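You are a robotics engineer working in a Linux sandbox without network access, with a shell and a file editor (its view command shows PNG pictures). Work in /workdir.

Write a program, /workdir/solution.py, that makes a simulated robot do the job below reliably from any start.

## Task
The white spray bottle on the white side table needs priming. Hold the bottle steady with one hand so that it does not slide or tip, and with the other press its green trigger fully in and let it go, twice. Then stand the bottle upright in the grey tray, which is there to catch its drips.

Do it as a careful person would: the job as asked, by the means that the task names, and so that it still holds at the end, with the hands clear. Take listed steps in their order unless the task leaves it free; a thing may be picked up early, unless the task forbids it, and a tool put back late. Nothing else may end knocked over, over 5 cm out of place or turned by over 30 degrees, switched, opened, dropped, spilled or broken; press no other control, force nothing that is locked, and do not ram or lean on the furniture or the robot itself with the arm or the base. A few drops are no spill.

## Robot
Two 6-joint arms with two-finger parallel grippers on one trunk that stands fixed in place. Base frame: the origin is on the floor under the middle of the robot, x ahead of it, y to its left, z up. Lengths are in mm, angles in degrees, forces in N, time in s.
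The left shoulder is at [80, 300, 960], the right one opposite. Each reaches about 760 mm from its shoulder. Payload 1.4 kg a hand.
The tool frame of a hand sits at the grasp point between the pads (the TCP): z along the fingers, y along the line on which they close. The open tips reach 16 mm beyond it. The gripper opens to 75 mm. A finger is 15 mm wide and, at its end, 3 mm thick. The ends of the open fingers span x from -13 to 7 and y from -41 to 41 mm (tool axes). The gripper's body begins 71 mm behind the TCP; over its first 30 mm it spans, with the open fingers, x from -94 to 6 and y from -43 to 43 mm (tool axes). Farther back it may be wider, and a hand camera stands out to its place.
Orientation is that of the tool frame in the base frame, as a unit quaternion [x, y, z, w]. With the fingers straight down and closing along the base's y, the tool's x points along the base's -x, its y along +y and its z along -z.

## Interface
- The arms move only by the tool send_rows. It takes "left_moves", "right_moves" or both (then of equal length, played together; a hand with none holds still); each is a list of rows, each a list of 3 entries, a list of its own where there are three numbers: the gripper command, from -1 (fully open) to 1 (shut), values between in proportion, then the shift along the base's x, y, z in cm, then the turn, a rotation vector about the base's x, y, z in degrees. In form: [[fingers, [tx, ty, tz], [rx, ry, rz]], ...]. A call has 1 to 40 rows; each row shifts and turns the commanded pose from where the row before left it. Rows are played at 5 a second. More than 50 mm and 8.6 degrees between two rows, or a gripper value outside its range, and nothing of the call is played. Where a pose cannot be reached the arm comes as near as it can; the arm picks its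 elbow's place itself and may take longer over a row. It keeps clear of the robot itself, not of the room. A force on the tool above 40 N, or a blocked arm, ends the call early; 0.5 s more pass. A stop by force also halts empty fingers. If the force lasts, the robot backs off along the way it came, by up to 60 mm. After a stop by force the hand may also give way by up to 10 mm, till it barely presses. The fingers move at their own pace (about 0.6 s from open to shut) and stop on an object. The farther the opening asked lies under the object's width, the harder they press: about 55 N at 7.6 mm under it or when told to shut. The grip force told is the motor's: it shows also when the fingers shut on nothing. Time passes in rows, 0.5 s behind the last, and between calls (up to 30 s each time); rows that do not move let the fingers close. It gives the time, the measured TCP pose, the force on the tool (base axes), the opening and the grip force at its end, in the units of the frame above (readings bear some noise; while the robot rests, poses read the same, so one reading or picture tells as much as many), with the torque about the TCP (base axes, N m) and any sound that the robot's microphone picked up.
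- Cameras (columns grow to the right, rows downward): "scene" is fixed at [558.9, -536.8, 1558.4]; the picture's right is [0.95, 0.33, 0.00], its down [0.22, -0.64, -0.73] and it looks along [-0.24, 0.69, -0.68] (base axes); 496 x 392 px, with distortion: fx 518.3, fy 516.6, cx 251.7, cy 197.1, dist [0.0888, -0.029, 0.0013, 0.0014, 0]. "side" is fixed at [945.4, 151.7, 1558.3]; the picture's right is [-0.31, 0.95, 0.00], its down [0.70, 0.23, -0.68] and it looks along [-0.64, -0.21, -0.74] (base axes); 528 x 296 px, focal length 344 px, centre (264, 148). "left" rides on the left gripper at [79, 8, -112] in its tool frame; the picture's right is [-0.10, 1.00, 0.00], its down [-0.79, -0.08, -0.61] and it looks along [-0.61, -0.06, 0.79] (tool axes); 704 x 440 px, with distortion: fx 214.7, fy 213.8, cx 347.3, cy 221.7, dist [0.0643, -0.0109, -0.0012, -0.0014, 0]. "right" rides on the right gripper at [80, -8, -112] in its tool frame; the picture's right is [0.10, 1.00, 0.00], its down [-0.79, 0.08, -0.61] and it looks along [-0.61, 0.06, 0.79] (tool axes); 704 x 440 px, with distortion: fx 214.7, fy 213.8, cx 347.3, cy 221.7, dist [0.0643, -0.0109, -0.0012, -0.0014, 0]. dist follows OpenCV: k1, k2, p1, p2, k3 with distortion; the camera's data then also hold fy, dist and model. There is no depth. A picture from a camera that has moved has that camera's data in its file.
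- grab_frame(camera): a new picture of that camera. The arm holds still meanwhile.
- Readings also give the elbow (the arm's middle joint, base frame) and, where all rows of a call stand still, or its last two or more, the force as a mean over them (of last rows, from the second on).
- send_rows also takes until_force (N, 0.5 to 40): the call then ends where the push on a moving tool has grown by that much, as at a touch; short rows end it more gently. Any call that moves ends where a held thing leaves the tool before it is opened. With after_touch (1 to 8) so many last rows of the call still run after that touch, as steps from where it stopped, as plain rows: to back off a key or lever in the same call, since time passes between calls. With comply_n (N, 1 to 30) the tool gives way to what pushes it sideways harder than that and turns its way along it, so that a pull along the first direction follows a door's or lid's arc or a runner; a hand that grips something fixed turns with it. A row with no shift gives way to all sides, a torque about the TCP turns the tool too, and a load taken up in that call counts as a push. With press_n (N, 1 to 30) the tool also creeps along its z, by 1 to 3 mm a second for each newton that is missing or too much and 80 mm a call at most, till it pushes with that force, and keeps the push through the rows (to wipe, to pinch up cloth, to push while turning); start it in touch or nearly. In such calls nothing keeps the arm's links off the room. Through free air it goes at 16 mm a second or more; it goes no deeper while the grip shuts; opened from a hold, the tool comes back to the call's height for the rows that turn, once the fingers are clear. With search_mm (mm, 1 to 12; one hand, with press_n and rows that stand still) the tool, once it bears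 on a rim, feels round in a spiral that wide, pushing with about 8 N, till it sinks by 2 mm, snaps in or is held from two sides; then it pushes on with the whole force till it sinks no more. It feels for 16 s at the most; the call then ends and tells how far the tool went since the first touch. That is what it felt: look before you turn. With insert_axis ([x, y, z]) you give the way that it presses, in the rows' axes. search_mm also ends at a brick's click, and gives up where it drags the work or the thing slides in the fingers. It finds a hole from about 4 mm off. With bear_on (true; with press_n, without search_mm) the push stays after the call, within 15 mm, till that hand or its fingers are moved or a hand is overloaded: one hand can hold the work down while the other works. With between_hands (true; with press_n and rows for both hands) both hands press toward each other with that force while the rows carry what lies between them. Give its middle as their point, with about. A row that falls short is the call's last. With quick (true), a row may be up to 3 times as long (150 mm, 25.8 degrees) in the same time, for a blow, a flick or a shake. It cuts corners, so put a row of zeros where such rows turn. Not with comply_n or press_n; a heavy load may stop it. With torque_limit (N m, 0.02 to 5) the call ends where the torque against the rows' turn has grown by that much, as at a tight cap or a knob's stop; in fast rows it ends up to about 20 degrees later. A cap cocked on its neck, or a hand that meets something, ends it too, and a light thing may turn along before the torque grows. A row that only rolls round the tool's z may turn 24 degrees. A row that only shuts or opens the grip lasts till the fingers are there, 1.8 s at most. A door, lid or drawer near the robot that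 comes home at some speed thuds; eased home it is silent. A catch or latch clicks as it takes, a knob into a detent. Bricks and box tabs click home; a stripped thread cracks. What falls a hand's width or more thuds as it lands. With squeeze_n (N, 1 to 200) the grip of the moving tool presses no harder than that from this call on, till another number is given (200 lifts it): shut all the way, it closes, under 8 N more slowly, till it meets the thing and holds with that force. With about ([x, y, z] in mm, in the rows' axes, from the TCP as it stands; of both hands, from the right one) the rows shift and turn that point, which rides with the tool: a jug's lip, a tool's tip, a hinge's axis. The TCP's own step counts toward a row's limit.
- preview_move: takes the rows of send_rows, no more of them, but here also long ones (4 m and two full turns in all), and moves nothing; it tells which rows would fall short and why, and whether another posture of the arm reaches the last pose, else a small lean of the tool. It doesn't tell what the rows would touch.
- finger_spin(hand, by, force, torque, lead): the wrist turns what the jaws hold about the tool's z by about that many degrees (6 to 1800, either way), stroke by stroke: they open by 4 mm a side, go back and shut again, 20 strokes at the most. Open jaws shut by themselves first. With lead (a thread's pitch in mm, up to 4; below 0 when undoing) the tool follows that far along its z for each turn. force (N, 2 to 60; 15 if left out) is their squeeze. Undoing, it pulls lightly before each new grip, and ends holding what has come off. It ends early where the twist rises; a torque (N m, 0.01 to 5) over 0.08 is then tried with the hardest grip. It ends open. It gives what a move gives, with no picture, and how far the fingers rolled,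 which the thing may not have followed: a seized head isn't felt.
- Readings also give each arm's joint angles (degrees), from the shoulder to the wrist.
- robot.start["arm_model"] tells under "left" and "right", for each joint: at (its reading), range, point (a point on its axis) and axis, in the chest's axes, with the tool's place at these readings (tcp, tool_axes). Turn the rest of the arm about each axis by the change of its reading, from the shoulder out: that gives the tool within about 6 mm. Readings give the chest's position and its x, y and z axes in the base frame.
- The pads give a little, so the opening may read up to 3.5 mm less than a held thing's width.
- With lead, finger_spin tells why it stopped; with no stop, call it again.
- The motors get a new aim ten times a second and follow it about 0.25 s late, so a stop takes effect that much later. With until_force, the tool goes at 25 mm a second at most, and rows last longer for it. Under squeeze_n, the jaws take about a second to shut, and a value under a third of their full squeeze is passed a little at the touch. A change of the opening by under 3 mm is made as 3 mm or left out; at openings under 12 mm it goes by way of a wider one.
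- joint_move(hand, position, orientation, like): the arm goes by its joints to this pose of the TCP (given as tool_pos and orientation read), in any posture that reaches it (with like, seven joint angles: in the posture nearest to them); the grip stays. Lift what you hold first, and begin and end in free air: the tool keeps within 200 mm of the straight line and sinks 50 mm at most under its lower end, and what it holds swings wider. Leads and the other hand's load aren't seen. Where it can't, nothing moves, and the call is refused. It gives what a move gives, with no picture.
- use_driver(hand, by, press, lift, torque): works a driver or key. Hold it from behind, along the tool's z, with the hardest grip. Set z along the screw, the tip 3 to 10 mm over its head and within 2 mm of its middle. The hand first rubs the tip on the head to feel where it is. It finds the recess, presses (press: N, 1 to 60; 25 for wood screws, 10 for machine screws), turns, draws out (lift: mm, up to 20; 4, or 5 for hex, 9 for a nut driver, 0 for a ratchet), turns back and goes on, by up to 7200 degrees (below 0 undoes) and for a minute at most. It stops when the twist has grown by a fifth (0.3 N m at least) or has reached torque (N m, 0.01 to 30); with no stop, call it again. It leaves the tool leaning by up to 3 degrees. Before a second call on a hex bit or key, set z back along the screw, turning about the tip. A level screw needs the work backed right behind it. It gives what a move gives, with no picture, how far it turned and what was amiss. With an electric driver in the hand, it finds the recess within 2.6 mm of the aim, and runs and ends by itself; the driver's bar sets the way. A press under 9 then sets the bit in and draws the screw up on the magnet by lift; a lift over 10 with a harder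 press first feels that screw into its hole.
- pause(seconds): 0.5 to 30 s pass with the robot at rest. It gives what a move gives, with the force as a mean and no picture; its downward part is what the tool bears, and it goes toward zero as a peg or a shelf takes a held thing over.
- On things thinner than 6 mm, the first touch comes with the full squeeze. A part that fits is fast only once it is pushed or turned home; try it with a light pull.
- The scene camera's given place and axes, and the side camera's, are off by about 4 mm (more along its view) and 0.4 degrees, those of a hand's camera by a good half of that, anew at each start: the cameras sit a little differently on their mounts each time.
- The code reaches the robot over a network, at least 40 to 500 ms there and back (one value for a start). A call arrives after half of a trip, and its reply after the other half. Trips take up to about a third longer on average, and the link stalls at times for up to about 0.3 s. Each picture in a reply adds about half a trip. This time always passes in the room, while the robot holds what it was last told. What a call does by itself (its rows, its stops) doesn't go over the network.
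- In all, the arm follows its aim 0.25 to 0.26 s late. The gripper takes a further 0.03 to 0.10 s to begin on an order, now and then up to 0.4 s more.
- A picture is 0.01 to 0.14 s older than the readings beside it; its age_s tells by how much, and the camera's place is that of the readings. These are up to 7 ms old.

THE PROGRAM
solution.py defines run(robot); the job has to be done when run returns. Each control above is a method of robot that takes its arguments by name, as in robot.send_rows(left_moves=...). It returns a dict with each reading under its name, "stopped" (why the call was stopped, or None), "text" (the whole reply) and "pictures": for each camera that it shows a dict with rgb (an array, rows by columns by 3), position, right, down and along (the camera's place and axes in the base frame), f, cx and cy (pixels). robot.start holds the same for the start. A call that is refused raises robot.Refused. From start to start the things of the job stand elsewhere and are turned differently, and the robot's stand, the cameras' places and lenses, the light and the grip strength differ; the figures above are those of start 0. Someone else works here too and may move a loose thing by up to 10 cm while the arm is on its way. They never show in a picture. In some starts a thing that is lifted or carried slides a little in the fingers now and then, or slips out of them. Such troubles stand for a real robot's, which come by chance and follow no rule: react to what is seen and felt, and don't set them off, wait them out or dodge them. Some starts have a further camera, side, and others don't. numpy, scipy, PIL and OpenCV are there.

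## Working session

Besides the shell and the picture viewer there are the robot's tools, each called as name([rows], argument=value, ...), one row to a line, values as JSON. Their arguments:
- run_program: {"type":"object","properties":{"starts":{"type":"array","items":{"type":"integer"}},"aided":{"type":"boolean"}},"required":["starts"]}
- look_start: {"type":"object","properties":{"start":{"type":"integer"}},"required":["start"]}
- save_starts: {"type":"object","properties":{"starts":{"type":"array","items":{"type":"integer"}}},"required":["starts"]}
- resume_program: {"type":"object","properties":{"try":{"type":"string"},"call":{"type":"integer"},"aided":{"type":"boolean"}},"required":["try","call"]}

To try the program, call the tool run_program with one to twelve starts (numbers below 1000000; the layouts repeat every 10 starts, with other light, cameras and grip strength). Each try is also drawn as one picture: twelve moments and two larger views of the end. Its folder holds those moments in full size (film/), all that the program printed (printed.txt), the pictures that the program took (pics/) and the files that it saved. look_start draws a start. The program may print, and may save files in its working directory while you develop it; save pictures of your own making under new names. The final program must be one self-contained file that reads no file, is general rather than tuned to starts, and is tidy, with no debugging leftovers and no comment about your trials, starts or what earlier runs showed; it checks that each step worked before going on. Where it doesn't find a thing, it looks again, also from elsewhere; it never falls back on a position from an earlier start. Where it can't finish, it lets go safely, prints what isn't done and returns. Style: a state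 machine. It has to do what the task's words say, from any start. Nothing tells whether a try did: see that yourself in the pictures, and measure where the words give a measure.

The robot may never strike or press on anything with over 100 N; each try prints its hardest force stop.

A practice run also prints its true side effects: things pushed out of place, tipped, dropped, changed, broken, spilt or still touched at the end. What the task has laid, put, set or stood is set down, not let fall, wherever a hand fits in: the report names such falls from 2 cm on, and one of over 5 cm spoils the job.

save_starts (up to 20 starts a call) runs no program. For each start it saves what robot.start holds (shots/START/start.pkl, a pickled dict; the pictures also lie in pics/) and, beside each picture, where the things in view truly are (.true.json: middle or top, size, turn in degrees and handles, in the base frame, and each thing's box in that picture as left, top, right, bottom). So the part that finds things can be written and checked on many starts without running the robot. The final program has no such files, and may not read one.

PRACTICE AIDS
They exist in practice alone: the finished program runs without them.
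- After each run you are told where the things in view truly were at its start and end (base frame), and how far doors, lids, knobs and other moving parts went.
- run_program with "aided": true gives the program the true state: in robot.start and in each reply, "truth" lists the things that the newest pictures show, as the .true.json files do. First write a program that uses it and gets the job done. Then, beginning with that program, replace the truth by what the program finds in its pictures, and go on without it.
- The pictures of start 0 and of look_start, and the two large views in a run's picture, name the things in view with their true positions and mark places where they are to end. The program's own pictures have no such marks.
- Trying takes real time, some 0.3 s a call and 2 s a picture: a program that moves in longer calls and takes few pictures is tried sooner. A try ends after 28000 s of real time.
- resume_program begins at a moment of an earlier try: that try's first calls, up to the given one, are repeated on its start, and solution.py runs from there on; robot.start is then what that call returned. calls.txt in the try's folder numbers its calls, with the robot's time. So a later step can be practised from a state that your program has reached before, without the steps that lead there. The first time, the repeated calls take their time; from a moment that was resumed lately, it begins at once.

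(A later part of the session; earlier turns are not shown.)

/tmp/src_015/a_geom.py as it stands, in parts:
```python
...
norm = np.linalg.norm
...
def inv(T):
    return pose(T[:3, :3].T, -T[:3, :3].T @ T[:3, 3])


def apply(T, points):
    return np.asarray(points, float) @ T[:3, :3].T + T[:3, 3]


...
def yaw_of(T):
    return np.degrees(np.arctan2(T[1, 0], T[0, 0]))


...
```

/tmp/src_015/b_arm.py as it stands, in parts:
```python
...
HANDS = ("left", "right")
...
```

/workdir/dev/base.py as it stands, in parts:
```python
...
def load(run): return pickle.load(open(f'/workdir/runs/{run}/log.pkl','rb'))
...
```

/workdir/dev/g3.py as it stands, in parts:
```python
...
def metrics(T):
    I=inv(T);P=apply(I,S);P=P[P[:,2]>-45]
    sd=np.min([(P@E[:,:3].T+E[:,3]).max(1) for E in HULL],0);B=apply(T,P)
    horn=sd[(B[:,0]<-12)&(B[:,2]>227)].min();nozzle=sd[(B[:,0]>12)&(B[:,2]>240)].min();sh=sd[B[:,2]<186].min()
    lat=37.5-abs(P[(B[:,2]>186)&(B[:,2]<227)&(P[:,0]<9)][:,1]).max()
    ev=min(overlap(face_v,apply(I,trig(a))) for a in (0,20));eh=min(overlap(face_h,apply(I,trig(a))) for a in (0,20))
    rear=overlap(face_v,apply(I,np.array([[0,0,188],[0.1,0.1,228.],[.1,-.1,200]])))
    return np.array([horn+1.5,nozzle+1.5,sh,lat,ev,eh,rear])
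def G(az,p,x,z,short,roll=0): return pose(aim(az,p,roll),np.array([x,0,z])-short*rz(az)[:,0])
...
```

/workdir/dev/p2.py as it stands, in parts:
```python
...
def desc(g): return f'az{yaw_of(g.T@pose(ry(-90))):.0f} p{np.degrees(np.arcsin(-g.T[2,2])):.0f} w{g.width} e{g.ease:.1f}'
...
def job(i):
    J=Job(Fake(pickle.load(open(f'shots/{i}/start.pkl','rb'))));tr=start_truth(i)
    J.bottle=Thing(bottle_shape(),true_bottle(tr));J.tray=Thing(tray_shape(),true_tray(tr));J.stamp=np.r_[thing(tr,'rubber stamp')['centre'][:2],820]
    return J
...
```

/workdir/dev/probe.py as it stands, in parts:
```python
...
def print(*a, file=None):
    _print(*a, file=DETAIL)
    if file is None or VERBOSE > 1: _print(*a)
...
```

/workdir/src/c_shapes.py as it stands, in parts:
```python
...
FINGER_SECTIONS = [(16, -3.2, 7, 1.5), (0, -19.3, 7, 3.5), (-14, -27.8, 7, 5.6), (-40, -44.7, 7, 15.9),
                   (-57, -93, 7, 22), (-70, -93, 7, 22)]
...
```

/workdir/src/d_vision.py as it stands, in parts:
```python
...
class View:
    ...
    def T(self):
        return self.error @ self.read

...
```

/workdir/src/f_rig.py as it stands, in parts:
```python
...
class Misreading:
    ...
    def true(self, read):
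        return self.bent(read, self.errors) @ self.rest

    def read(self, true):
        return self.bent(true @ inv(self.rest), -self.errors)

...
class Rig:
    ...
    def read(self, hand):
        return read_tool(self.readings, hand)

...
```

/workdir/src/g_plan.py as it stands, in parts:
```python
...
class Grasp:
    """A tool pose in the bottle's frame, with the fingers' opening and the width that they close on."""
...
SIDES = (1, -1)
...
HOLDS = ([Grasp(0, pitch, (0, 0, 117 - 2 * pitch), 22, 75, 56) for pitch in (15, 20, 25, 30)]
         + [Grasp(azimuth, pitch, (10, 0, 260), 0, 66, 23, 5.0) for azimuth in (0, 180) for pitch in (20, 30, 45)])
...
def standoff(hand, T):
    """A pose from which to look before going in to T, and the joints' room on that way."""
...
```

```bash
cd /workdir && ls runs | tail -40 && for r in runs/023_*; do echo == $r; grep -E "plan|press|let_go|angle|reach_trigger|PRESS|LET_GO| hold" $r/detail.txt | cut -c1-230 | head -30; done
```

```text
004_start1
004_start15
004_start18
004_start19
004_start3
004_start4
004_start6
004_start7
005_start2
006_start0
007_start0
008_start0
009_start0
009_start2
010_start2
011_start2
012_start2
013_start2
014_start2
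015_start0
015_start2
015_start3
016_start0
017_start0
018_start0
018_start1
018_start6
019_start1
019_start4
019_start5
019_start7
019_start8
019_start9
020_start1
021_start7
022_start7
023_start1
023_start2
023_start3
023_start7
== runs/023_start1
#8 plan right az0/p30/w56 az-90/p10/w30
#23 48s hold B [ 394.6 -133.2  819.8] -16 t0.1 | true [ 393.8 -132.4  820. ] -16 t0 | r [0.2 0.5 0. ] [-0.2  0.3 -0.1] w55.7 f53.2
#38 70s reach_trigger B [ 394.6 -133.9  819.7] -16 t0.1 | true [ 393.8 -132.4  820. ] -16 t0 | r [ 0.2  1.5 -0.2] [0.4 0.4 0.2] w55.7 f53.2 | l [0.9 0.2 0.9] [-0.2  0.2  0.2] w74.9 f0.1
   angle None
#40 73s press B [ 394.6 -133.9  819.7] -16 t0.1 | true [ 391.8 -136.3  822. ] -17 t3 trig 20.0 | r [-1.5  0.8  1.1] [0.7 0.  1.4] w55.7 f53.4 | l [  2.4 -12.4   1.3] [ 1.9  0.1 -6.2] w41.6 f51.9
LET_GO: the bottle has shifted before the left hand
#65 plan right az0/p30/w56 az-90/p10/w30
#85 156s hold B [ 394.8 -137.7  819.6] -16 t0.0 | true [ 394.8 -137.4  820. ] -16 t0 | r [-1.   1.3 -0.1] [-0.5  0.1  0.4] w56.0 f53.0
#106 183s reach_trigger B [ 394.5 -137.8  819.5] -16 t0.1 | true [ 394.8 -137.4  820. ] -16 t0 | r [-1.2  1.2 -0.1] [-0.3  0.1  0.5] w56.0 f52.5 | l [ 0.9 -0.2  0.3] [-0.1 -0.  -0. ] w74.9 f0.1
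   angle 0.0
PRESS: the trigger didn't go fully in
#124 plan right az0/p30/w56 az-90/p5/w30
#139 254s hold B [ 393.4 -140.5  819.7] -17 t0.0 | true [ 394.8 -139.3  820. ] -17 t0 | r [-0.  -0.   1.2] [-0.1 -0.   0.2] w55.7 f53.2
#158 280s reach_trigger B [ 393.8 -140.2  819.6] -17 t0.0 | true [ 394.8 -139.3  820. ] -17 t0 | r [ 0.1 -0.6  0.9] [-0.2  0.1  0.1] w55.7 f53.3 | l [0.7 0.6 0.5] [ 0.   0.  -0.1] w74.6 f0.0
   angle 20.0
#160 282s press B [ 393.8 -140.2  819.6] -17 t0.0 | true [ 394.8 -141.3  820. ] -18 t1 trig 20.0 | r [-0.2 -0.5  1.2] [-0.1 -0.   0.8] w55.7 f53.4 | l [ 3.2 -6.8 -0. ] [ 1.   0.2 -4.6] w44.8 f52.8
   angle 0.0
#164 286s let_go B [ 393.8 -140.2  819.6] -17 t0.0 | true [ 392.8 -139.3  821. ] -17 t1 | r [-0.3 -0.2  0.5] [-0.2  0.   0.3] w55.7 f52.9 | l [ 2.3  3.7 -0.6] [ 0.2 -0.3 -0.9] w74.6 f0.0
#179 plan right az0/p20/w30 (array([437. , 217. , 823.1]), 82)
#258 plan right az0/p10/w30 (array([436.8, 219.4, 823.1]), 89)
== runs/023_start2
#8 plan right az0/p20/w56 az-100/p10/w30
#21 45s hold B [ 537.8 -108.7  820. ] 11 t0.0 | true [ 539.7 -108.4  820. ] 11 t0 | r [-1.2 -0.6  0.8] [-0.3 -0.2  0.1] w55.4 f50.7
#42 72s reach_trigger B [ 537.7 -109.2  819.9] 11 t0.1 | true [ 539.7 -108.4  820. ] 11 t0 | r [-1.3 -0.   1.3] [ 0.1 -0.   0.2] w55.4 f51.5 | l [ 4.6 -0.1  1.9] [-0.1  0.2 -0.3] w75.0 f0.1
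   angle 18.0
#44 75s press B [ 537.7 -109.2  819.9] 11 t0.1 | true [ 539.7 -109.4  820. ] 11 t1 trig 20.0 | r [-1.7 -0.7  1.6] [ 0.3 -0.2  0.6] w55.4 f50.9 | l [ 8.8 -9.3  1.9] [ 1.3  0.7 -5.4] w39.1 f49.8
   angle 0.0
#51 81s let_go B [ 537.7 -109.2  819.9] 11 t0.1 | true [ 539.7 -109.4  820. ] 11 t1 | r [-1.7 -0.5  1.7] [ 0.2 -0.2  0.5] w55.4 f51.2 | l [-2.1 -0.7 -0.7] [ 0.4 -0.4 -0.1] w75.0 f0.0
   angle 20.0
#53 85s press B [ 537.7 -109.2  819.9] 11 t0.1 | true [ 539.7 -108.4  820. ] 11 t0 trig 20.0 | r [-1.6 -0.3  1.7] [ 0.  -0.1  0.2] w55.4 f50.9 | l [ 0.3 -6.1 -1.1] [ 1.4  0.  -2.1] w48.2 f50.2
   angle 0.0
#59 91s let_go B [ 537.7 -109.2  819.9] 11 t0.1 | true [ 539.8 -108.5  820. ] 12 t0 | r [-1.4 -0.1  1.9] [ 0.1 -0.   0.1] w55.4 f51.0 | l [-3.1 -2.7  2.6] [0.6 0.3 0.6] w75.0 f0.0
#73 plan right az0/p-0/w30 (array([692.1,  34. , 822.8]), 34)
== runs/023_start3
#8 plan right az180/p30/w23 az90/p-0/w30
#27 47s hold B [477.2   2.4 820. ] -126 t0.0 | true [479.4   1.9 820. ] -126 t0 | r [ 0.4 -0.2  0.7] [ 0.2 -0.1  0.1] w23.9 f56.2
#44 74s reach_trigger B [483.8   1.9 820. ] -127 t0.0 | true [479.4   1.9 820. ] -126 t0 | r [ 2.2  5.3 -2.3] [-1.  -0.1 -0.5] w23.9 f56.1 | l [-0.3 -0.3  1.9] [-0.2  0.1  0.1] w74.9 f0.0
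   angle 20.0
#46 76s press B [483.8   1.9 820. ] -127 t0.0 | true [479.4   1.9 820. ] -126 t0 trig 20.0 | r [ 2.   5.8 -2.4] [-1.2 -0.1 -0.8] w23.9 f56.4 | l [1.2 6.8 0.9] [-0.7  0.2  3. ] w49.4 f54.3
   angle 0.0
#50 80s let_go B [483.8   1.9 820. ] -127 t0.0 | true [479.4   1.9 820. ] -126 t0 | r [ 1.9  5.7 -2.1] [-1.3 -0.1 -0.8] w23.9 f55.8 | l [ 1.1 -0.7  1.2] [0.1 0.3 0.3] w74.9 f0.0
   angle 20.0
#52 84s press B [483.8   1.9 820. ] -127 t0.0 | true [478.4   1.9 820. ] -126 t0 trig 20.0 | r [ 2.   6.  -2.3] [-1.4 -0.1 -0.9] w23.9 f56.1 | l [0.9 5.2 0.5] [-0.7  0.2  2.5] w49.9 f53.0
   angle 0.0
#56 87s let_go B [483.8   1.9 820. ] -127 t0.0 | true [479.4   1.9 820. ] -126 t0 | r [ 1.9  5.8 -2.1] [-1.2 -0.1 -0.8] w23.9 f55.5 | l [-0.7 -1.3  0.8] [-0.1 -0.1 -0.5] w74.9 f0.1
#70 plan right az180/p-0/w30 (array([547.1,  33.6, 820. ]), -171)
#148 plan left az180/p8/w30 (array([709.2, 110.1, 822.8]), 149)
== runs/023_start7
#8 plan right az0/p30/w56 az-90/p10/w30
#27 52s hold B [ 357.3 -112.9  819.6] -15 t0.0 | true [ 355.8 -113.4  820. ] -15 t0 | r [ 0.7  0.  -0.1] [ 0.   0.2 -0.2] w55.9 f59.7
#39 68s reach_trigger B [ 358.2 -112.2  819.6] -15 t0.0 | true [ 355.8 -113.4  820. ] -15 t0 | r [ 1.1 -0.9 -0.7] [-0.1  0.2 -0.2] w55.9 f60.0 | l [1.3 1.  0.8] [-0.3  0.1 -0.1] w75.1 f0.1
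   angle None
#41 70s press B [ 358.2 -112.2  819.6] -15 t0.0 | true [ 353.8 -115.4  822. ] -16 t4 trig 20.0 | r [-1.2 -0.8  0.7] [ 0.1 -0.3  1.4] w55.9 f59.0 | l [  3.  -13.7   0.5] [ 2.4 -0.1 -6. ] w41.1 f59.9
   angle 0.0
#45 74s let_go B [ 358.2 -112.2  819.6] -15 t0.0 | true [ 353.8 -113.4  822. ] -15 t4 | r [-0.9 -0.4  0.4] [ 0.1 -0.1  0.9] w55.9 f59.9 | l [ 4.9  5.3 -0.7] [ 0.4 -0.9 -3.2] w74.7 f0.1
   angle None
PRESS: the trigger didn't go fully in
#63 plan left az0/p30/w56 az90/p10/w30
#78 144s hold B [ 360.7 -114.4  819.7] -16 t0.0 | true [ 357.8 -115.4  820. ] -15 t0 | l [-0.8 -0.5  1.4] [0.2 0.1 0.1] w56.2 f59.7
#90 157s reach_trigger B [ 360.7 -115.   819.7] -16 t0.0 | true [ 357.8 -115.4  820. ] -15 t0 | l [-0.8 -0.   1.3] [0.4 0.1 0.2] w56.2 f60.1 | r [-0.1 -0.4  0.6] [ 0.2  0.4 -0.2] w74.7 f0.1
PRESS: the right arm stopped (stopped in row 5 (right hand): the held thing left the tool; the commanded pose is now the measured one)
#107 plan right az0/p25/w56 az-90/p10/w30
#123 226s hold B [ 364.3 -114.5  819.9] -15 t0.0 | true [ 361.8 -114.4  820. ] -15 t0 | r [-1.9  0.2  0. ] [ 0.1 -0.  -0. ] w55.9 f60.1
#138 244s reach_trigger B [ 364.8 -113.7  819.9] -15 t0.0 | true [ 361.8 -114.4  820. ] -15 t0 | r [-1.7 -0.8 -0.4] [-0.2 -0.  -0.2] w55.9 f60.7 | l [ 0.6 -0.   0.1] [ 0.1 -0.1 -0.1] w75.1 f0.1
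   angle 0.0
PRESS: the trigger didn't go fully in
#156 plan right az0/p25/w56 az-90/p5/w30
#177 320s hold B [ 366.3 -116.5  819.8] -15 t0.0 | true [ 363.8 -116.4  820. ] -15 t0 | r [-2.2 -0.   0.4] [ 0.1 -0.4  0.1] w55.9 f59.9
#191 339s reach_trigger B [ 367.  -115.2  819.9] -15 t0.0 | true [ 363.8 -116.4  820. ] -15 t0 | r [-2.  -1.3  0. ] [ 0.2 -0.4  0.2] w55.9 f59.8 | l [0.6 0.3 0.9] [ 0.4  0.2 -0.2] w74.4 f0.1
   angle 20.0
#193 341s press B [ 367.  -115.2  819.9] -15 t0.0 | true [ 364.8 -119.4  820. ] -16 t1 trig 20.0 | r [-2.5 -1.9  0.9] [ 0.4 -0.4  1.1] w55.9 f60.1 | l [ 2.1 -6.5  2.2] [ 1.2  0.4 -4.2] w45.1 f60.0
   angle 0.0
#197 345s let_go B [ 367.  -115.2  819.9] -15 t0.0 | true [ 363.8 -117.4  821. ] -15 t1 | r [-2.3 -1.5  0.3] [ 0.3 -0.5  0.6] w55.9 f60.1 | l [0.9 2.2 0. ] [ 0.2 -0.  -0.8] w75.1 f0.0
#212 plan left az0/p20/w30 (array([442.9,  47.1, 821.6]), -26)
```

```bash
cd /workdir && cat dev/p2.py; cat runs/023_start2/printed.txt | tail -20; python - <<'E'
import json,glob
for f in glob.glob('/workdir/shots/0/pics/*side*.true.json'): print(json.dumps(json.load(open(f))['things'])[:2500])
E
```

```text
exec(open('/workdir/dev/base.py').read())
def desc(g): return f'az{yaw_of(g.T@pose(ry(-90))):.0f} p{np.degrees(np.arcsin(-g.T[2,2])):.0f} w{g.width} e{g.ease:.1f}'
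class Fake:
    Refused=KeyError
    def __init__(s,st): s.start=st
def job(i):
    J=Job(Fake(pickle.load(open(f'shots/{i}/start.pkl','rb'))));tr=start_truth(i)
    J.bottle=Thing(bottle_shape(),true_bottle(tr));J.tray=Thing(tray_shape(),true_tray(tr));J.stamp=np.r_[thing(tr,'rubber stamp')['centre'][:2],820]
    return J
if __name__=='__main__':
  print([round(joint_room(h,l[h])) for l in LOOKOUTS for h in HANDS])
  for i in range(10):
    J=job(i);t=time.time()
    H,hold,pinch=J.priming_plan()
    print(i,H,desc(hold),desc(pinch))
    for k in range(4):
        t=time.time();h,g,D=J.carrying_plan(*tray_poses(J.tray.T));J.in_hand=inv(g.T);J.goal=D;W=[]
        J.travel=lambda w,T:W.append((T[:3,3],round(yaw_of(T@pose(ry(-90)))),round(np.degrees(np.arcsin(-T[2,2])))))
        J.post_watcher(h)
        print('    carry',h,desc(g),D[:3,3],'askew',round(wrap(yaw_of(D)-yaw_of(J.tray.T),180)),'turn',round(wrap(yaw_of(D)-yaw_of(J.bottle.T))),[round(carrying_cost(h,g,x),2) for x in (J.bottle.T,D)],'hops',len(carry_path(h,J.in_hand,J.bottle.T,D,J.tray.T)),round(time.time()-t,1),'watcher',*W[0])
        J.bottle.T=D
        if in_tray(D,J.tray.T): break
#8 plan right az0/p20/w56 az-100/p10/w30
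#73 plan right az0/p-0/w30 (array([692.1,  34. , 822.8]), 34)
Done: the bottle is primed and stands in the tray.
cpu 59 pictures 72 setbacks 0
[{"name": "spray bottle", "centre": [418.0, -116.0, 955.0], "size": [111.0, 58.0, 270.0], "yaw": -151.0, "tilt": 0, "foot_top_z": [820.0, 1090.0], "box": [217, 87, 243, 186]}, {"name": "spray bottle trigger", "centre": [450.0, -98.0, 1045.0], "handles": [[456.0, -95.0, 1040.0]], "moves": "turns", "axis": [-0.48, 0.87, 0.0], "pivot": [447.0, -100.0, 1068.0], "now": -0.0, "shut_open": [0.0, 20.0], "box": [223, 117, 231, 130]}, {"name": "housing tray", "top": [575.0, 103.0, 823.0], "size": [127.0, 87.0], "yaw": -50.0}, {"name": "rubber stamp", "centre": [621.0, 240.0, 859.0], "size": [62.0, 30.0, 78.0], "yaw": -90.0, "tilt": 0, "foot_top_z": [820.0, 898.0], "box": [336, 263, 368, 294]}, {"name": "housing tray", "centre": [575.0, 103.0, 834.0], "size": [135.0, 95.0, 28.0], "yaw": -50.0, "tilt": 0, "foot_top_z": [820.0, 848.0], "box": [261, 214, 331, 274]}, {"name": "workpiece pallet", "centre": [582.0, 590.0, 823.0], "size": [162.0, 110.0, 46.0], "yaw": -90.0, "tilt": 0, "foot_top_z": [800.0, 846.0], "box": [483, 280, 528, 296]}]
```

```bash
cd /workdir && cat > dev/g4.py <<'E'
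exec(open('/workdir/dev/g3.py').read().split("if __name__")[0])
def top_edge(T,point,y):
    """height (bottle frame) of the finger's upper edge where it meets the vertical line through point"""
    zs=np.linspace(16,-40,113);xs=0.5*(np.interp(-zs,[-s[0] for s in FINGER_SECTIONS],[s[1] for s in FINGER_SECTIONS])+(-3.2-(16-zs)*1.23))
    E=apply(T,np.c_[xs,np.full(len(zs),y),zs]);d=T[:2,2]/norm(T[:2,2]);s=(E[:,:2]-point)@d
    if s[0]<0: return E[0,2]+s[0]*5
    return np.interp(0,s[::-1],E[::-1,2])
def m2(T):
    m=metrics(T)
    rear=top_edge(T,np.zeros(2),25);front=top_edge(T,np.array([32,-4.]),-25)
    depth=-apply(inv(T),[0,0,205])[2]+16
    return np.r_[m[:4],rear-205,front-206,depth-6]
if __name__=='__main__':
  print('horn nozzle shoulder lateral | rear front depth')
  for az,p,z,s in [(90,0,196,0),(90,14,196,5.6),(100,20,196,6)]: print('old',az,p,m2(G(az,p,14.5,z,s)))
  for az,p,roll,x,z,s in ((90,10,-6,16,196.5,10),(90,5,-4,15.7,196,8.5),(90,0,-2,15.5,195.5,7),(100,10,1.4,14.7,191.4,5.4)): print('now',az,p,m2(G(az,p,x,z,s,roll)))
  for az in (90,95,100,105,110,120):
    for p in (-16,-8,0,8,16):
        def f(x):
            m=m2(G(az,p,*x));v=m+[0,0,0,1,-2,-2,0];return np.log(np.exp(-v/1.0).sum())+0.02*max(-x[3],0)**2+0.002*x[3]**2
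        r=minimize(f,[14.5,194,0,1],method='Nelder-Mead',options=dict(maxfev=130,initial_simplex=np.array([14.5,194,0,1])+np.r_[np.zeros((1,4)),np.diag([2,4,3,4])]))
        print(az,p,r.x,round(-r.fun,1),m2(G(az,p,*r.x)))
E
time python dev/g4.py
```

```text
horn nozzle shoulder lateral | rear front depth
old 90 0 [-0.3 11.3  7.9  5.5 12.1 14.8 10. ]
old 90 14 [-3.2  9.8  7.5  5.5 10.5 15.8  6.7]
old 100 20 [ 0.7 -2.   6.8  4.9  7.6 25.6  5.1]
now 90 10 [ 4.3  9.2  4.7  4.2 -1.3 10.7  1.6]
now 90 5 [ 4.6 12.7  5.8  4.8  1.1  9.3  2.3]
now 90 0 [ 5.1 15.8  6.5  5.6  2.9  8.1  3. ]
now 100 10 [ 6.5 10.2  6.7  5.9  1.  12.2  4.5]
90 -16 [ 15.2 197.2  -0.1  -0. ] 5.2 [ 6.  19.   7.5  6.1  8.8 10.4  7.9]
90 -8 [ 15.6 195.1   1.2  -0.3] 4.2 [ 4.8 17.   6.7  5.7  7.4 10.   7.4]
90 0 [ 16.8 195.1   3.9  -0.8] 3.1 [ 3.7 14.1  5.7  4.7  6.5 10.6  6.1]
90 8 [ 18.1 196.    7.2  -0.7] 1.6 [ 2.1 12.8  4.6  3.4  5.1 10.8  4.1]
90 16 [ 18.5 197.5   9.7  -2.5] -0.4 [ 0.2 10.4  3.6  3.4  3.1 13.5  2.7]
95 -16 [ 15.1 197.4  -2.    0.8] 5.8 [ 7.  17.   7.9  6.   9.7 12.2  8.6]
95 -8 [ 15.3 196.1  -0.3   0.6] 5.1 [ 5.8 14.1  7.6  5.8  8.9 12.7  7.7]
95 0 [ 16.  195.2   1.8   0. ] 4.1 [ 4.8 12.3  6.8  5.4  7.7 13.5  6.8]
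95 8 [ 16.5 193.5   3.2  -1.4] 2.7 [ 3.2 11.1  5.5  5.3  6.1 15.3  7. ]
95 16 [ 18.1 196.1   6.7  -2.2] 1.0 [ 1.4  5.2  4.   4.   4.9 18.8  4.5]
100 -16 [ 14.5 197.7  -3.7   2.4] 6.3 [ 7.6 14.9  9.   5.9 10.8 13.5  9.1]
100 -8 [ 14.6 195.5  -2.6   1.9] 5.8 [ 6.8 13.9  8.5  5.9  9.6 14.2  8.7]
100 0 [ 15.1 195.1  -0.1   1.4] 5.0 [ 5.7 13.1  7.9  5.7  8.9 16.   7.5]
100 8 [ 15.7 194.1   1.9  -0.2] 4.0 [ 4.6  7.3  6.7  5.9  7.3 18.6  6.9]
100 16 [ 16.3 193.5   5.4   2.3] 1.9 [ 2.6  3.6  6.1  4.   5.3 17.9  5.3]
105 -16 [ 14.2 198.2  -5.7   3. ] 6.7 [ 8.  14.9  9.7  6.2 12.1 15.5 10.1]
105 -8 [ 14.2 197.9  -3.2   3.1] 6.3 [ 7.1 14.   9.8  6.1 12.  17.6  8.6]
105 0 [ 14.8 194.7  -2.4   1.6] 5.9 [ 6.9  9.4  8.5  6.1  9.8 18.8  8.5]
105 8 [ 12.8 191.4   0.9   4.8] 4.5 [ 5.5  6.3  9.5  6.1  7.8 17.   7.8]
105 16 [ 15.  191.8   3.9   5.2] 2.7 [ 3.7  4.3  7.6  3.7  6.5 19.4  6.2]
110 -16 [ 13.4 200.3  -5.8   5. ] 6.9 [ 8.  14.8 11.6  6.6 14.3 17.7  9.9]
110 -8 [ 13.7 199.   -4.4   4.3] 6.7 [ 7.6 11.3 11.1  6.5 13.7 20.   8.8]
110 0 [ 12.  191.6  -3.8   6.1] 6.4 [ 7.8  8.6 11.3  6.5  9.9 17.1  9.7]
110 8 [ 10.1 189.2   0.1   9.4] 5.1 [ 6.2  6.8 12.4  6.   8.8 16.   8.7]
110 16 [ 10.4 189.4   3.9  10.1] 3.7 [ 4.5  5.7 11.6  5.3  7.4 18.1  7.1]
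120 -16 [ 13.1 199.5 -11.    4.5] 8.2 [ 9.3 10.9 12.3  7.9 15.4 21.1 12.7]
120 -8 [ 10.7 194.2  -9.4   7.9] 7.9 [ 9.1  9.7 13.7  7.8 13.7 20.  12.5]
120 0 [  8.8 190.3  -6.5  10.9] 7.2 [ 8.4  9.1 15.2  7.2 12.6 19.9 12.1]
120 8 [  7.2 188.1  -1.5  13.5] 6.4 [ 7.9  8.6 14.4  6.7 11.1 19.9 10.3]
120 16 [  7.1 188.3   3.7  13.8] 4.9 [ 6.1  7.2 13.3  6.5  8.9 22.2  7.7]
real	1m26.612s
user	2m45.975s
sys	0m1.057s
```

```bash
cd /workdir && cat > dev/q6.py <<'E'
exec(open('/workdir/dev/p2.py').read().split("if __name__")[0])
TAB=[(90,-16,0,15.2,197.2,0,5.2),(90,-8,0,15.6,195.1,1.2,4.2),(90,0,0,16.3,195.1,3.5,3.1),(95,-16,1,15.1,197.4,-2,5.8),(95,-8,.6,15.3,196.1,-.3,5.1),(95,0,0,16,195.2,1.8,4.1),(95,8,0,16.5,193.5,3.2,2.7),
(100,-8,2,14.6,195.5,-2.6,5.8),(100,0,1.4,15.1,195.1,0,5),(100,8,0,15.7,194.1,1.9,4),(105,0,1.6,14.8,194.7,-2.4,5.9),(105,8,4.8,12.8,191.4,.9,4.5),(105,16,5.2,15,191.8,3.9,2.7),(110,-8,4.3,13.7,199,-4.4,6.7),(110,0,6.1,12,191.6,-3.8,6.4),(110,8,9.4,10.1,189.2,0,5.1),(110,16,10,10.4,189.4,3.9,3.7),(120,0,11,8.8,190.3,-6.5,7.2),(120,8,13.5,7.2,188.1,-1.5,6.4),(120,16,13.8,7.1,188.3,3.7,4.9)]
for i in range(10):
    J=job(i);B=J.bottle.T;print('layout',i,B[:2,3],round(yaw_of(B)))
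    for h in HANDS:
        o=[]
        for side in SIDES:
            for az,p,r,x,z,s,q in TAB:
                g=Grasp(side*az,p,(x,0,z),s,75,roll=side*r);room=standoff(h,B@g.T)[1]
                if room>3: o.append(f'{side*az}/{p}(q{q} r{room:.0f})')
        print('   pinch',h,' '.join(o))
        print('   hold',h,' '.join(f'{desc(g)[:-5]}(r{standoff(h,B@g.T)[1]:.0f})' for g in HOLDS if standoff(h,B@g.T)[1]>6))
E
python dev/q6.py
```

```text
layout 0 [ 416.  -117.1] 29
   pinch left -90/-8(q4.2 r13) -90/0(q3.1 r33) -95/-8(q5.1 r13) -95/0(q4.1 r34) -95/8(q2.7 r45) -100/-8(q5.8 r13) -100/0(q5 r35) -100/8(q4 r47) -105/0(q5.9 r36) -105/8(q4.5 r39) -105/16(q2.7 r43) -110/-8(q6.7 r13) -110/0(q6.4 r31) -110/8(q5.1 r33) -110/16(q3.7 r37) -120/0(q7.2 r18) -120/8(q6.4 r21) -120/16(q4.9 r26)
   hold left 
   pinch right 
   hold right az0 p20 w56(r7) az0 p25 w56(r12) az0 p30 w56(r16) az0 p20 w23(r50) az0 p30 w23(r44) az0 p45 w23(r17)
layout 1 [ 393.8 -132.3] -17
   pinch left -90/0(q3.1 r7)
   hold left az0 p15 w56(r30) az0 p20 w56(r35) az0 p25 w56(r39) az0 p30 w56(r44) az0 p20 w23(r38) az0 p30 w23(r27)
   pinch right 
   hold right az0 p15 w56(r14) az0 p20 w56(r19) az0 p25 w56(r24) az0 p30 w56(r28) az0 p20 w23(r16)
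layout 2 [ 538.7 -108.4] 11
   pinch left -90/-16(q5.2 r3) -90/-8(q4.2 r21) -90/0(q3.1 r27) -95/-8(q5.1 r19) -95/0(q4.1 r21) -95/8(q2.7 r23) -100/-8(q5.8 r15) -100/0(q5 r15) -100/8(q4 r18) -105/0(q5.9 r12) -105/8(q4.5 r15) -110/-8(q6.7 r10) -110/0(q6.4 r7)
   hold left az0 p15 w56(r20) az0 p20 w56(r25) az0 p25 w56(r25) az0 p30 w56(r14)
   pinch right 
   hold right az0 p15 w56(r27) az0 p20 w56(r31) az0 p25 w56(r36) az0 p30 w56(r41) az0 p20 w23(r68) az0 p30 w23(r50)
layout 3 [479.4   1.9] -126
   pinch left 90/-8(q4.2 r11) 90/0(q3.1 r23) 95/-8(q5.1 r11) 95/0(q4.1 r24) 95/8(q2.7 r34) 100/-8(q5.8 r11) 100/0(q5 r26) 100/8(q4 r36) 105/0(q5.9 r28) 105/8(q4.5 r38) 105/16(q2.7 r48) 110/-8(q6.7 r11) 110/0(q6.4 r32) 110/8(q5.1 r41) 110/16(q3.7 r50) 120/0(q7.2 r31) 120/8(q6.4 r33) 120/16(q4.9 r37)
   hold left 
   pinch right 105/0(q5.9 r4) 105/8(q4.5 r8) 105/16(q2.7 r16) 110/0(q6.4 r9) 110/8(q5.1 r12) 110/16(q3.7 r19) 120/0(q7.2 r17) 120/8(q6.4 r19) 120/16(q4.9 r25)
   hold right az180 p20 w23(r57) az180 p30 w23(r46)
layout 4 [415.9 -94. ] -26
   pinch left 
   hold left az0 p15 w56(r37) az0 p20 w56(r41) az0 p25 w56(r45) az0 p30 w56(r50) az0 p20 w23(r55) az0 p30 w23(r44)
   pinch right 90/0(q3.1 r16) 95/0(q4.1 r13) 95/8(q2.7 r15) 100/0(q5 r8) 100/8(q4 r12) 105/8(q4.5 r8) 105/16(q2.7 r16)
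   hold right az0 p20 w56(r11) az0 p25 w56(r15) az0 p30 w56(r16)
layout 5 [445.4 -95.2] -127
   pinch left 90/-8(q4.2 r13) 90/0(q3.1 r32) 95/-8(q5.1 r13) 95/0(q4.1 r34) 95/8(q2.7 r44) 100/-8(q5.8 r13) 100/0(q5 r35) 100/8(q4 r48) 105/0(q5.9 r36) 105/8(q4.5 r44) 105/16(q2.7 r47) 110/-8(q6.7 r14) 110/0(q6.4 r35) 110/8(q5.1 r37) 110/16(q3.7 r40) 120/0(q7.2 r22) 120/8(q6.4 r24) 120/16(q4.9 r29)
   hold left 
   pinch right 100/8(q4 r6) 105/0(q5.9 r5) 105/8(q4.5 r9) 105/16(q2.7 r17) 110/0(q6.4 r11) 110/8(q5.1 r14) 110/16(q3.7 r19) 120/0(q7.2 r16) 120/8(q6.4 r19) 120/16(q4.9 r25)
   hold right az180 p20 w23(r40) az180 p30 w23(r34) az180 p45 w23(r6)
layout 6 [420.7 -92.5] -139
   pinch left 90/-8(q4.2 r12) 90/0(q3.1 r26) 95/-8(q5.1 r12) 95/0(q4.1 r27) 95/8(q2.7 r37) 100/-8(q5.8 r12) 100/0(q5 r28) 100/8(q4 r38) 105/0(q5.9 r31) 105/8(q4.5 r40) 105/16(q2.7 r51) 110/-8(q6.7 r13) 110/0(q6.4 r33) 110/8(q5.1 r43) 110/16(q3.7 r54) 120/0(q7.2 r34) 120/8(q6.4 r36) 120/16(q4.9 r39)
   hold left 
   pinch right 120/0(q7.2 r5) 120/8(q6.4 r9) 120/16(q4.9 r16)
   hold right az180 p20 w23(r51) az180 p30 w23(r41) az180 p45 w23(r15)
layout 7 [ 355.8 -113.4] -15
   pinch left -90/0(q3.1 r9) -95/0(q4.1 r4) -95/8(q2.7 r8)
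   hold left az0 p15 w56(r24) az0 p20 w56(r28) az0 p25 w56(r33) az0 p30 w56(r39) az0 p20 w23(r32) az0 p30 w23(r21)
   pinch right 
   hold right az0 p15 w56(r9) az0 p20 w56(r16) az0 p25 w56(r15) az0 p30 w56(r16)
layout 8 [412.8 -45.2] -20
   pinch left 
   hold left az0 p15 w56(r30) az0 p20 w56(r34) az0 p25 w56(r38) az0 p30 w56(r43) az0 p20 w23(r49) az0 p30 w23(r42)
   pinch right 90/0(q3.1 r19) 95/0(q4.1 r16) 95/8(q2.7 r17) 100/0(q5 r10) 100/8(q4 r13) 105/0(q5.9 r5) 105/8(q4.5 r9) 105/16(q2.7 r16) 110/8(q5.1 r6) 110/16(q3.7 r8)
   hold right az0 p15 w56(r12) az0 p20 w56(r17) az0 p25 w56(r16) az0 p30 w56(r16)
layout 9 [478.2 -33.5] -167
   pinch left 90/-8(q4.2 r7) 90/0(q3.1 r22) 95/-8(q5.1 r9) 95/0(q4.1 r29) 95/8(q2.7 r31) 100/-8(q5.8 r10) 100/0(q5 r34) 100/8(q4 r39) 105/0(q5.9 r34) 105/8(q4.5 r43) 105/16(q2.7 r51) 110/-8(q6.7 r12) 110/0(q6.4 r31) 110/8(q5.1 r40) 110/16(q3.7 r50) 120/0(q7.2 r27) 120/8(q6.4 r36) 120/16(q4.9 r47)
   hold left 
   pinch right -105/0(q5.9 r4) -105/8(q4.5 r8) -105/16(q2.7 r16) -110/0(q6.4 r9) -110/8(q5.1 r13) -110/16(q3.7 r19) -120/0(q7.2 r16) -120/8(q6.4 r19) -120/16(q4.9 r25)
   hold right az180 p20 w23(r54) az180 p30 w23(r44) az180 p45 w23(r7)
```

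```bash
cd /workdir && sed -n '/#179 plan/,/#258 plan/p' runs/023_start1/detail.txt | cut -c1-210; sed -n 205,250p runs/023_start1/calls.txt | cut -c1-120 | head -20
```

```text
#179 plan right az0/p20/w30 (array([437. , 217. , 823.1]), 82)
   tray [437. 217.] 89 stamp [590. 240. 820.]
#183 344s   sight r dq [-1.4  0.   0.7  2.3 -0.3 -2.8] [-0.4 -5.8 18.1] B [ 394.4 -139.9  819.7] -17 t0.0 | true [ 395.8 -139.3  820. ] -17 t0
#186 348s   close r dq [-1.5  0.2  0.6  1.2 -0.6 -3.1] B [ 394.4 -139.9  819.7] -17 t0.0 | true [ 395.8 -139.3  820. ] -17 t0 | r [ -0.9   6.2 -74.1] [-0.6  0.1  1. ] w65.9 f0.0
#190 353s   close r dq [-1.6  0.7  0.7  1.2 -1.2 -2.5] B [ 394.4 -139.9  819.7] -17 t0.0 | true [ 395.8 -139.3  820. ] -17 t0 | r [  5.2   3.1 -38.4] [ 0.3  0.4 -0.1] w65.9 f0.2
#193 357s   close r dq [-1.6  1.   0.7  1.3 -1.6 -1.8] B [ 394.4 -139.9  819.7] -17 t0.0 | true [ 395.8 -139.3  820. ] -17 t0 | r [ 3.9  2.8 -1.9] [-0.1  0.4  0.6] w65.9 f0.0
#197 366s pick B [ 393.9 -139.7  819.6] -17 t0.2 | true [ 395.8 -138.3  820. ] -17 t0 | r [0.4 1.1 1.4] [-0.1 -0.1 -0.2] w32.0 f52.8
#204 373s   bring [ 394.4 -140.   838. ] B [ 393.1 -138.4  837.1] -17 t0.4 | true [ 393.8 -136.4  833. ] -16 t1 | r [0.4 1.1 1.4] [-0.1 -0.1 -0.2] w32.0 f53.5
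#204 373s lift B [ 393.1 -138.4  837.1] -17 t0.4 | true [ 393.8 -136.4  833. ] -16 t1 | r [0.4 1.1 1.4] [-0.1 -0.1 -0.2] w32.0 f53.5
#208 373s   watch tray [435.8 217.7] 90 F[0.2, 0.2, -10.2] B [ 388.8 -138.2  833.7] -17 t1.3 | true [ 393.8 -136.4  833. ] -16 t1 | r [-3.3 -0.6  1.6] [-0.4 -0.8  0.5] w32.0 f53.5
#208 373s take_aim B [ 388.8 -138.2  833.7] -17 t1.3 | true [ 393.8 -136.4  833. ] -16 t1 | r [-3.3 -0.6  1.6] [-0.4 -0.8  0.5] w32.0 f53.5
#209 378s   bring [ 401.2 -120.7  838. ] B [ 405.8 -123.5  847.4] -14 t1.2 | true [ 403.8 -124.4  846. ] -14 t1 | r [-3.3 -0.6  1.6] [-0.4 -0.8  0.5] w32.0 f53.5
#211 380s   bring [ 408.1 -104.2  838. ] B [ 406.  -108.6  835.5] -10 t0.7 | true [ 405.7 -107.6  833. ] -10 t1 | r [-3.3 -0.6  1.6] [-0.4 -0.8  0.5] w32.0 f53.0
#213 381s   bring [414.5 -87.6 838. ] B [448.8 -56.5 884.5] -8 t9.2 | true [411.7 -87.8 821. ] -6 t4 | r [-3.3 -0.6  1.6] [-0.4 -0.8  0.5] w27.8 f31.9
#214 381s   slid! B [448.8 -56.5 884.5] -8 t9.2 | true [411.7 -87.8 821. ] -6 t4 | r [-3.3 -0.6  1.6] [-0.4 -0.8  0.5] w27.8 f31.9
#214 381s carry B [448.8 -56.5 884.5] -8 t9.2 | true [411.7 -87.8 821. ] -6 t4 | r [-3.3 -0.6  1.6] [-0.4 -0.8  0.5] w27.8 f31.9
#218 381s   watch tray [435.5 217.6] 89 F[-0.2, 0.2, -0.9] B [423.9 -45.7 845.1] -1 t1.7 | true [411.7 -87.8 821. ] -6 t4 | r [-39.6 -27.7  -8.8] [ 4.2 -6.8  7.8] w27.8 f31.9
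#218 381s take_aim B [423.9 -45.7 845.1] -1 t1.7 | true [411.7 -87.8 821. ] -6 t4 | r [-39.6 -27.7  -8.8] [ 4.2 -6.8  7.8] w27.8 f31.9
#219 386s   bring [428.8 -35.3 838. ] B [429.7 -71.9 842.4] 0 t4.3 | true [419.7 -80.8 820. ] -6 t1 | r [-39.6 -27.7  -8.8] [ 4.2 -6.8  7.8] w24.3 f52.7
#222 389s   bring [433.4 -18.5 838. ] B [443.8 -23.4 845. ] 6 t1.9 | true [431.7 -41.  821. ] -1 t4 | r [-39.6 -27.7  -8.8] [ 4.2 -6.8  7.8] w24.0 f53.2
#224 390s   bring [437.6  -2.  838. ] B [445.    9.5 846.6] 11 t2.3 | true [433.7 -14.2 821. ] 4 t7 | r [-39.6 -27.7  -8.8] [ 4.2 -6.8  7.8] w24.0 f53.0
#226 392s   bring [441.6  15.8 838. ] B [446.3  14.8 845.6] 14 t1.2 | true [436.7  -6.2 821. ] 6 t6 | r [-39.6 -27.7  -8.8] [ 4.2 -6.8  7.8] w24.0 f52.3
#228 393s   bring [445.1  33.1 838. ] B [451.   33.8 845.7] 19 t1.4 | true [440.7  13.6 822. ] 11 t6 | r [-39.6 -27.7  -8.8] [ 4.2 -6.8  7.8] w24.0 f53.6
#230 394s   bring [448.  50. 838.] B [456.2  49.4 845.6] 22 t1.3 | true [445.8  28.4 822. ] 14 t6 | r [-39.6 -27.7  -8.8] [ 4.2 -6.8  7.8] w24.0 f53.5
#232 396s   bring [450.6  67.9 838. ] B [458.6  64.  845.5] 27 t1.8 | true [447.8  43.3 822. ] 19 t6 | r [-39.6 -27.7  -8.8] [ 4.2 -6.8  7.8] w24.0 f52.6
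CARRY: the bottle has slipped from the right hand
#240 401s   watch tray [435.9 219.7] 89 F[-2.6, -2.9, -3.8] B [423.7  66.9 821.6] 28 t4.5 | true [433.9  62.  822. ] 25 t6 | r [-62.8  -0.4  -1.6] [ 1.3 -2.3  5.4] w25.0 f53.0
#240 401s recover B [423.7  66.9 821.6] 28 t4.5 | true [433.9  62.  822. ] 25 t6 | r [-62.8  -0.4  -1.6] [ 1.3 -2.3  5.4] w25.0 f53.0
LIFT: the right arm stopped (stopped (right hand): the held thing left the tool; the commanded pose is now the measured one)
#248 414s recover B [423.7  66.9 821.6] 28 t4.5 | true [428.9  84.1 820. ] 24 t0 | r [-135.8    8.   -25. ] [  1.1 -13.7   5.1] w0.0 f38.9
#253 428s withdraw B [423.7  66.9 821.6] 28 t4.5 | true [428.9  83.1 820. ] 24 t0
#258 432s survey B [428.8  82.9 819.9] 24 t0.0 | true [428.9  83.1 820. ] 24 t0
#258 plan right az0/p10/w30 (array([436.8, 219.4, 823.1]), 89)
205 373.3 s grab_frame
206 373.7 s grab_frame
207 374.1 s grab_frame
208 374.6 s grab_frame
209 378.1 s joint_move
210 378.3 s grab_frame
211 379.6 s joint_move
212 379.8 s grab_frame
213 381.0 s joint_move
214 381.3 s grab_frame
215 381.7 s grab_frame
216 382.1 s grab_frame
217 382.5 s grab_frame
218 383.0 s grab_frame
219 386.1 s joint_move
220 386.4 s grab_frame
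221 387.6 s joint_move
222 388.6 s joint_move
223 388.8 s grab_frame
224 390.1 s joint_move
```

```bash
cd /workdir && grep -l -E "slipped|left the tool|slid!" runs/*/detail.txt runs/*/printed.txt | sort | uniq; grep -h -E "slipped|left the tool" runs/01[5-9]*/printed.txt runs/02*/printed.txt | cut -c1-150; for r in runs/018* runs/019* runs/023*; do echo $r $(grep -c . $r/calls.txt) $(tail -2 $r/printed.txt | cut -c1-80); done
```

```text
runs/012_start2/printed.txt
runs/015_start0/printed.txt
runs/017_start0/printed.txt
runs/018_start0/detail.txt
runs/018_start6/detail.txt
runs/019_start1/detail.txt
runs/019_start1/printed.txt
runs/019_start4/detail.txt
runs/019_start5/detail.txt
runs/019_start8/detail.txt
runs/019_start9/detail.txt
runs/023_start1/detail.txt
runs/023_start1/printed.txt
runs/023_start2/detail.txt
runs/023_start7/detail.txt
runs/023_start7/printed.txt
LIFT: the left arm stopped (stopped (left hand): the held thing left the tool; the commanded pose is now the measured one)
<run_path>.Setback: the left arm stopped (stopped (left hand): the held thing left the tool; the commanded pose is now the measured one)
PRESS: the right arm stopped (stopped in row 4 (right hand): the held thing left the tool; the commanded pose is now the measured one)
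CARRY: the bottle has slipped from the right hand
LIFT: the right arm stopped (stopped (right hand): the held thing left the tool; the commanded pose is now the measured one)
PRESS: the right arm stopped (stopped in row 5 (right hand): the held thing left the tool; the commanded pose is now the measured one)
runs/018_start0 287 Done: the bottle is primed and stands in the tray. cpu 107 pictures 123 setbacks 0
runs/018_start1 157 Not done: the trigger was pressed 0 of 2 times; the bottle isn't seen standing i cpu 97 pictures 91 setbacks 13
runs/018_start6 346 Done: the bottle is primed and stands in the tray. cpu 133 pictures 172 setbacks 0
runs/019_start1 523 Not done: the bottle isn't seen standing in the tray cpu 239 pictures 182 setbacks 13
runs/019_start4 203 Done: the bottle is primed and stands in the tray. cpu 81 pictures 89 setbacks 0
runs/019_start5 156 Done: the bottle is primed and stands in the tray. cpu 65 pictures 65 setbacks 0
runs/019_start7 334 Not done: the trigger was pressed 0 of 2 times; the bottle isn't seen standing i cpu 150 pictures 122 setbacks 13
runs/019_start8 498 Done: the bottle is primed and stands in the tray. cpu 207 pictures 218 setbacks 3
runs/019_start9 233 Done: the bottle is primed and stands in the tray. cpu 87 pictures 112 setbacks 0
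runs/023_start1 405 Done: the bottle is primed and stands in the tray. cpu 129 pictures 168 setbacks 4
runs/023_start2 177 Done: the bottle is primed and stands in the tray. cpu 59 pictures 72 setbacks 0
runs/023_start3 249 Done: the bottle is primed and stands in the tray. cpu 76 pictures 102 setbacks 0
runs/023_start7 318 Done: the bottle is primed and stands in the tray. cpu 115 pictures 127 setbacks 3
```

```bash
cd /workdir && cat dev/s1.py; cat dev/t7.py; cat dev/s2.py | head -20
```

```text
"""replay of all logged approaches"""
exec(open('/workdir/dev/base.py').read())
class Replay:
    Refused=KeyError
    def __init__(s): s.start=dict(pictures={})
    def grab_frame(s,camera):
        e=s.g[camera];p=dict(e['pic']);p['rgb']=cv2.imdecode(p['jpg'],1);return dict(pictures={camera:p})
def job_at(e):
    R=Replay();J=Job(R);J.rig.readings=e['r'];J.bottle=Thing(bottle_shape(),e['B']);J.tray=Thing(tray_shape(),e['tray']);J.rig.camera_error=dict(e['camerr'])
    for h in HANDS: J.rig.misreading[h].learn(J.rig.read(h),J.rig.read(h)@e['offset'][h])
    J.in_hand,J.carrier=e['in_hand'],e['carrier']
    return J
if __name__=='__main__':
  _lock=lock_on;C=[]
  def lock_on(v,t,s):
    r=_lock(v,t,s)
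    if v.name in HANDS: C.append(r[0])
    return r
  allsh=[];jumps=[];fails=0
  for run in sys.argv[1:]:
    line=None
    for g in groups(load(run)):
        e=g[0];h=e['cam']
        if e['state'] not in('hold','reach_trigger','pick') or h not in HANDS: continue
        if len(g)>1 or line is None:
            if line: print(line)
            J=job_at(e);line=f"{run[2:3]}/{run[9:]} {e['state'][:4]}#{e['n']}".ljust(15)
        J.rig.readings=e['r'];J.rig.robot.g={x['cam']:x for x in g};T=inv(J.bottle.T)@J.rig.tool(h);C.clear()
        J.rig.fixed_cameras=[x['cam'] for x in g[1:]]
        try: (J.sight if len(g)>1 else J.close_up)(h);ok=' '
        except (Setback,KeyError): ok='!';fails+=1
        d=departure(inv(J.bottle.T)@J.rig.tool(h),T,T[:3,3]);sh=C[0][0]/max(C[0][1],1);allsh.append(sh)
        if len(g)==1: jumps.append([norm(d[:3]),norm(d[3:])])
        line+=f'|{ok}{sh:.2f} {norm(d[:3]):4.1f}mm {norm(d[3:]):3.1f}'
    print(line)
  print('fails',fails,'share pct',np.percentile(allsh,[0,5,20,50])*100,'jumps',np.percentile(jumps,[50,90,100],axis=0))
"""t7.py run n n n ... : hand pictures with the locked outline"""
exec(open('/workdir/dev/base.py').read())
ims=[]
for a in sys.argv[1:]:
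    if '_' in a: L={e['n']:e for e in load(a)};continue
    e=L[int(a)];b=Thing(bottle_shape(),e['B'])
    v=logged_view(e,apply(b.T,COLLAR));c,l=lock_on(v,b,[0,40]);print(e['n'],e['state'],e['cam'],agreement(v,b),c,departure(l.error,v.error,v.pivot))
    ims.append(draw(l,[b],S=1,full=True)[20:,110:-110] if e['cam'] in HANDS else cv2.resize(draw(l,[b],S=3),(484,420)))
while len(ims)%4 and len(ims)>4: ims.append(ims[0]*0)
cv2.imwrite('pics/t7.png',stack([np.hstack(ims[i:i+4]) for i in range(0,len(ims),4)]))
"""replay of has_slid"""
exec(open('/workdir/dev/s1.py').read().split("if __name__")[0])
for run in sys.argv[1:]:
    out=[];ref=None
    for e in load(run):
        if e['cam']!=e['carrier']: continue
        J=job_at(e);J.rig.robot.g={e['cam']:e};v,=J.rig.look([J.carrier],J.carried()[:3,3]);p=between_fingers(v)
        if e['state']!='carry': ref=p;continue
        m=cv2.matchTemplate(p,ref[12:-12],cv2.TM_CCOEFF_NORMED);out.append(f"{e['n']}:{np.argmax(m)-12},{m.max():.2f}")
    print(run,*out)
```

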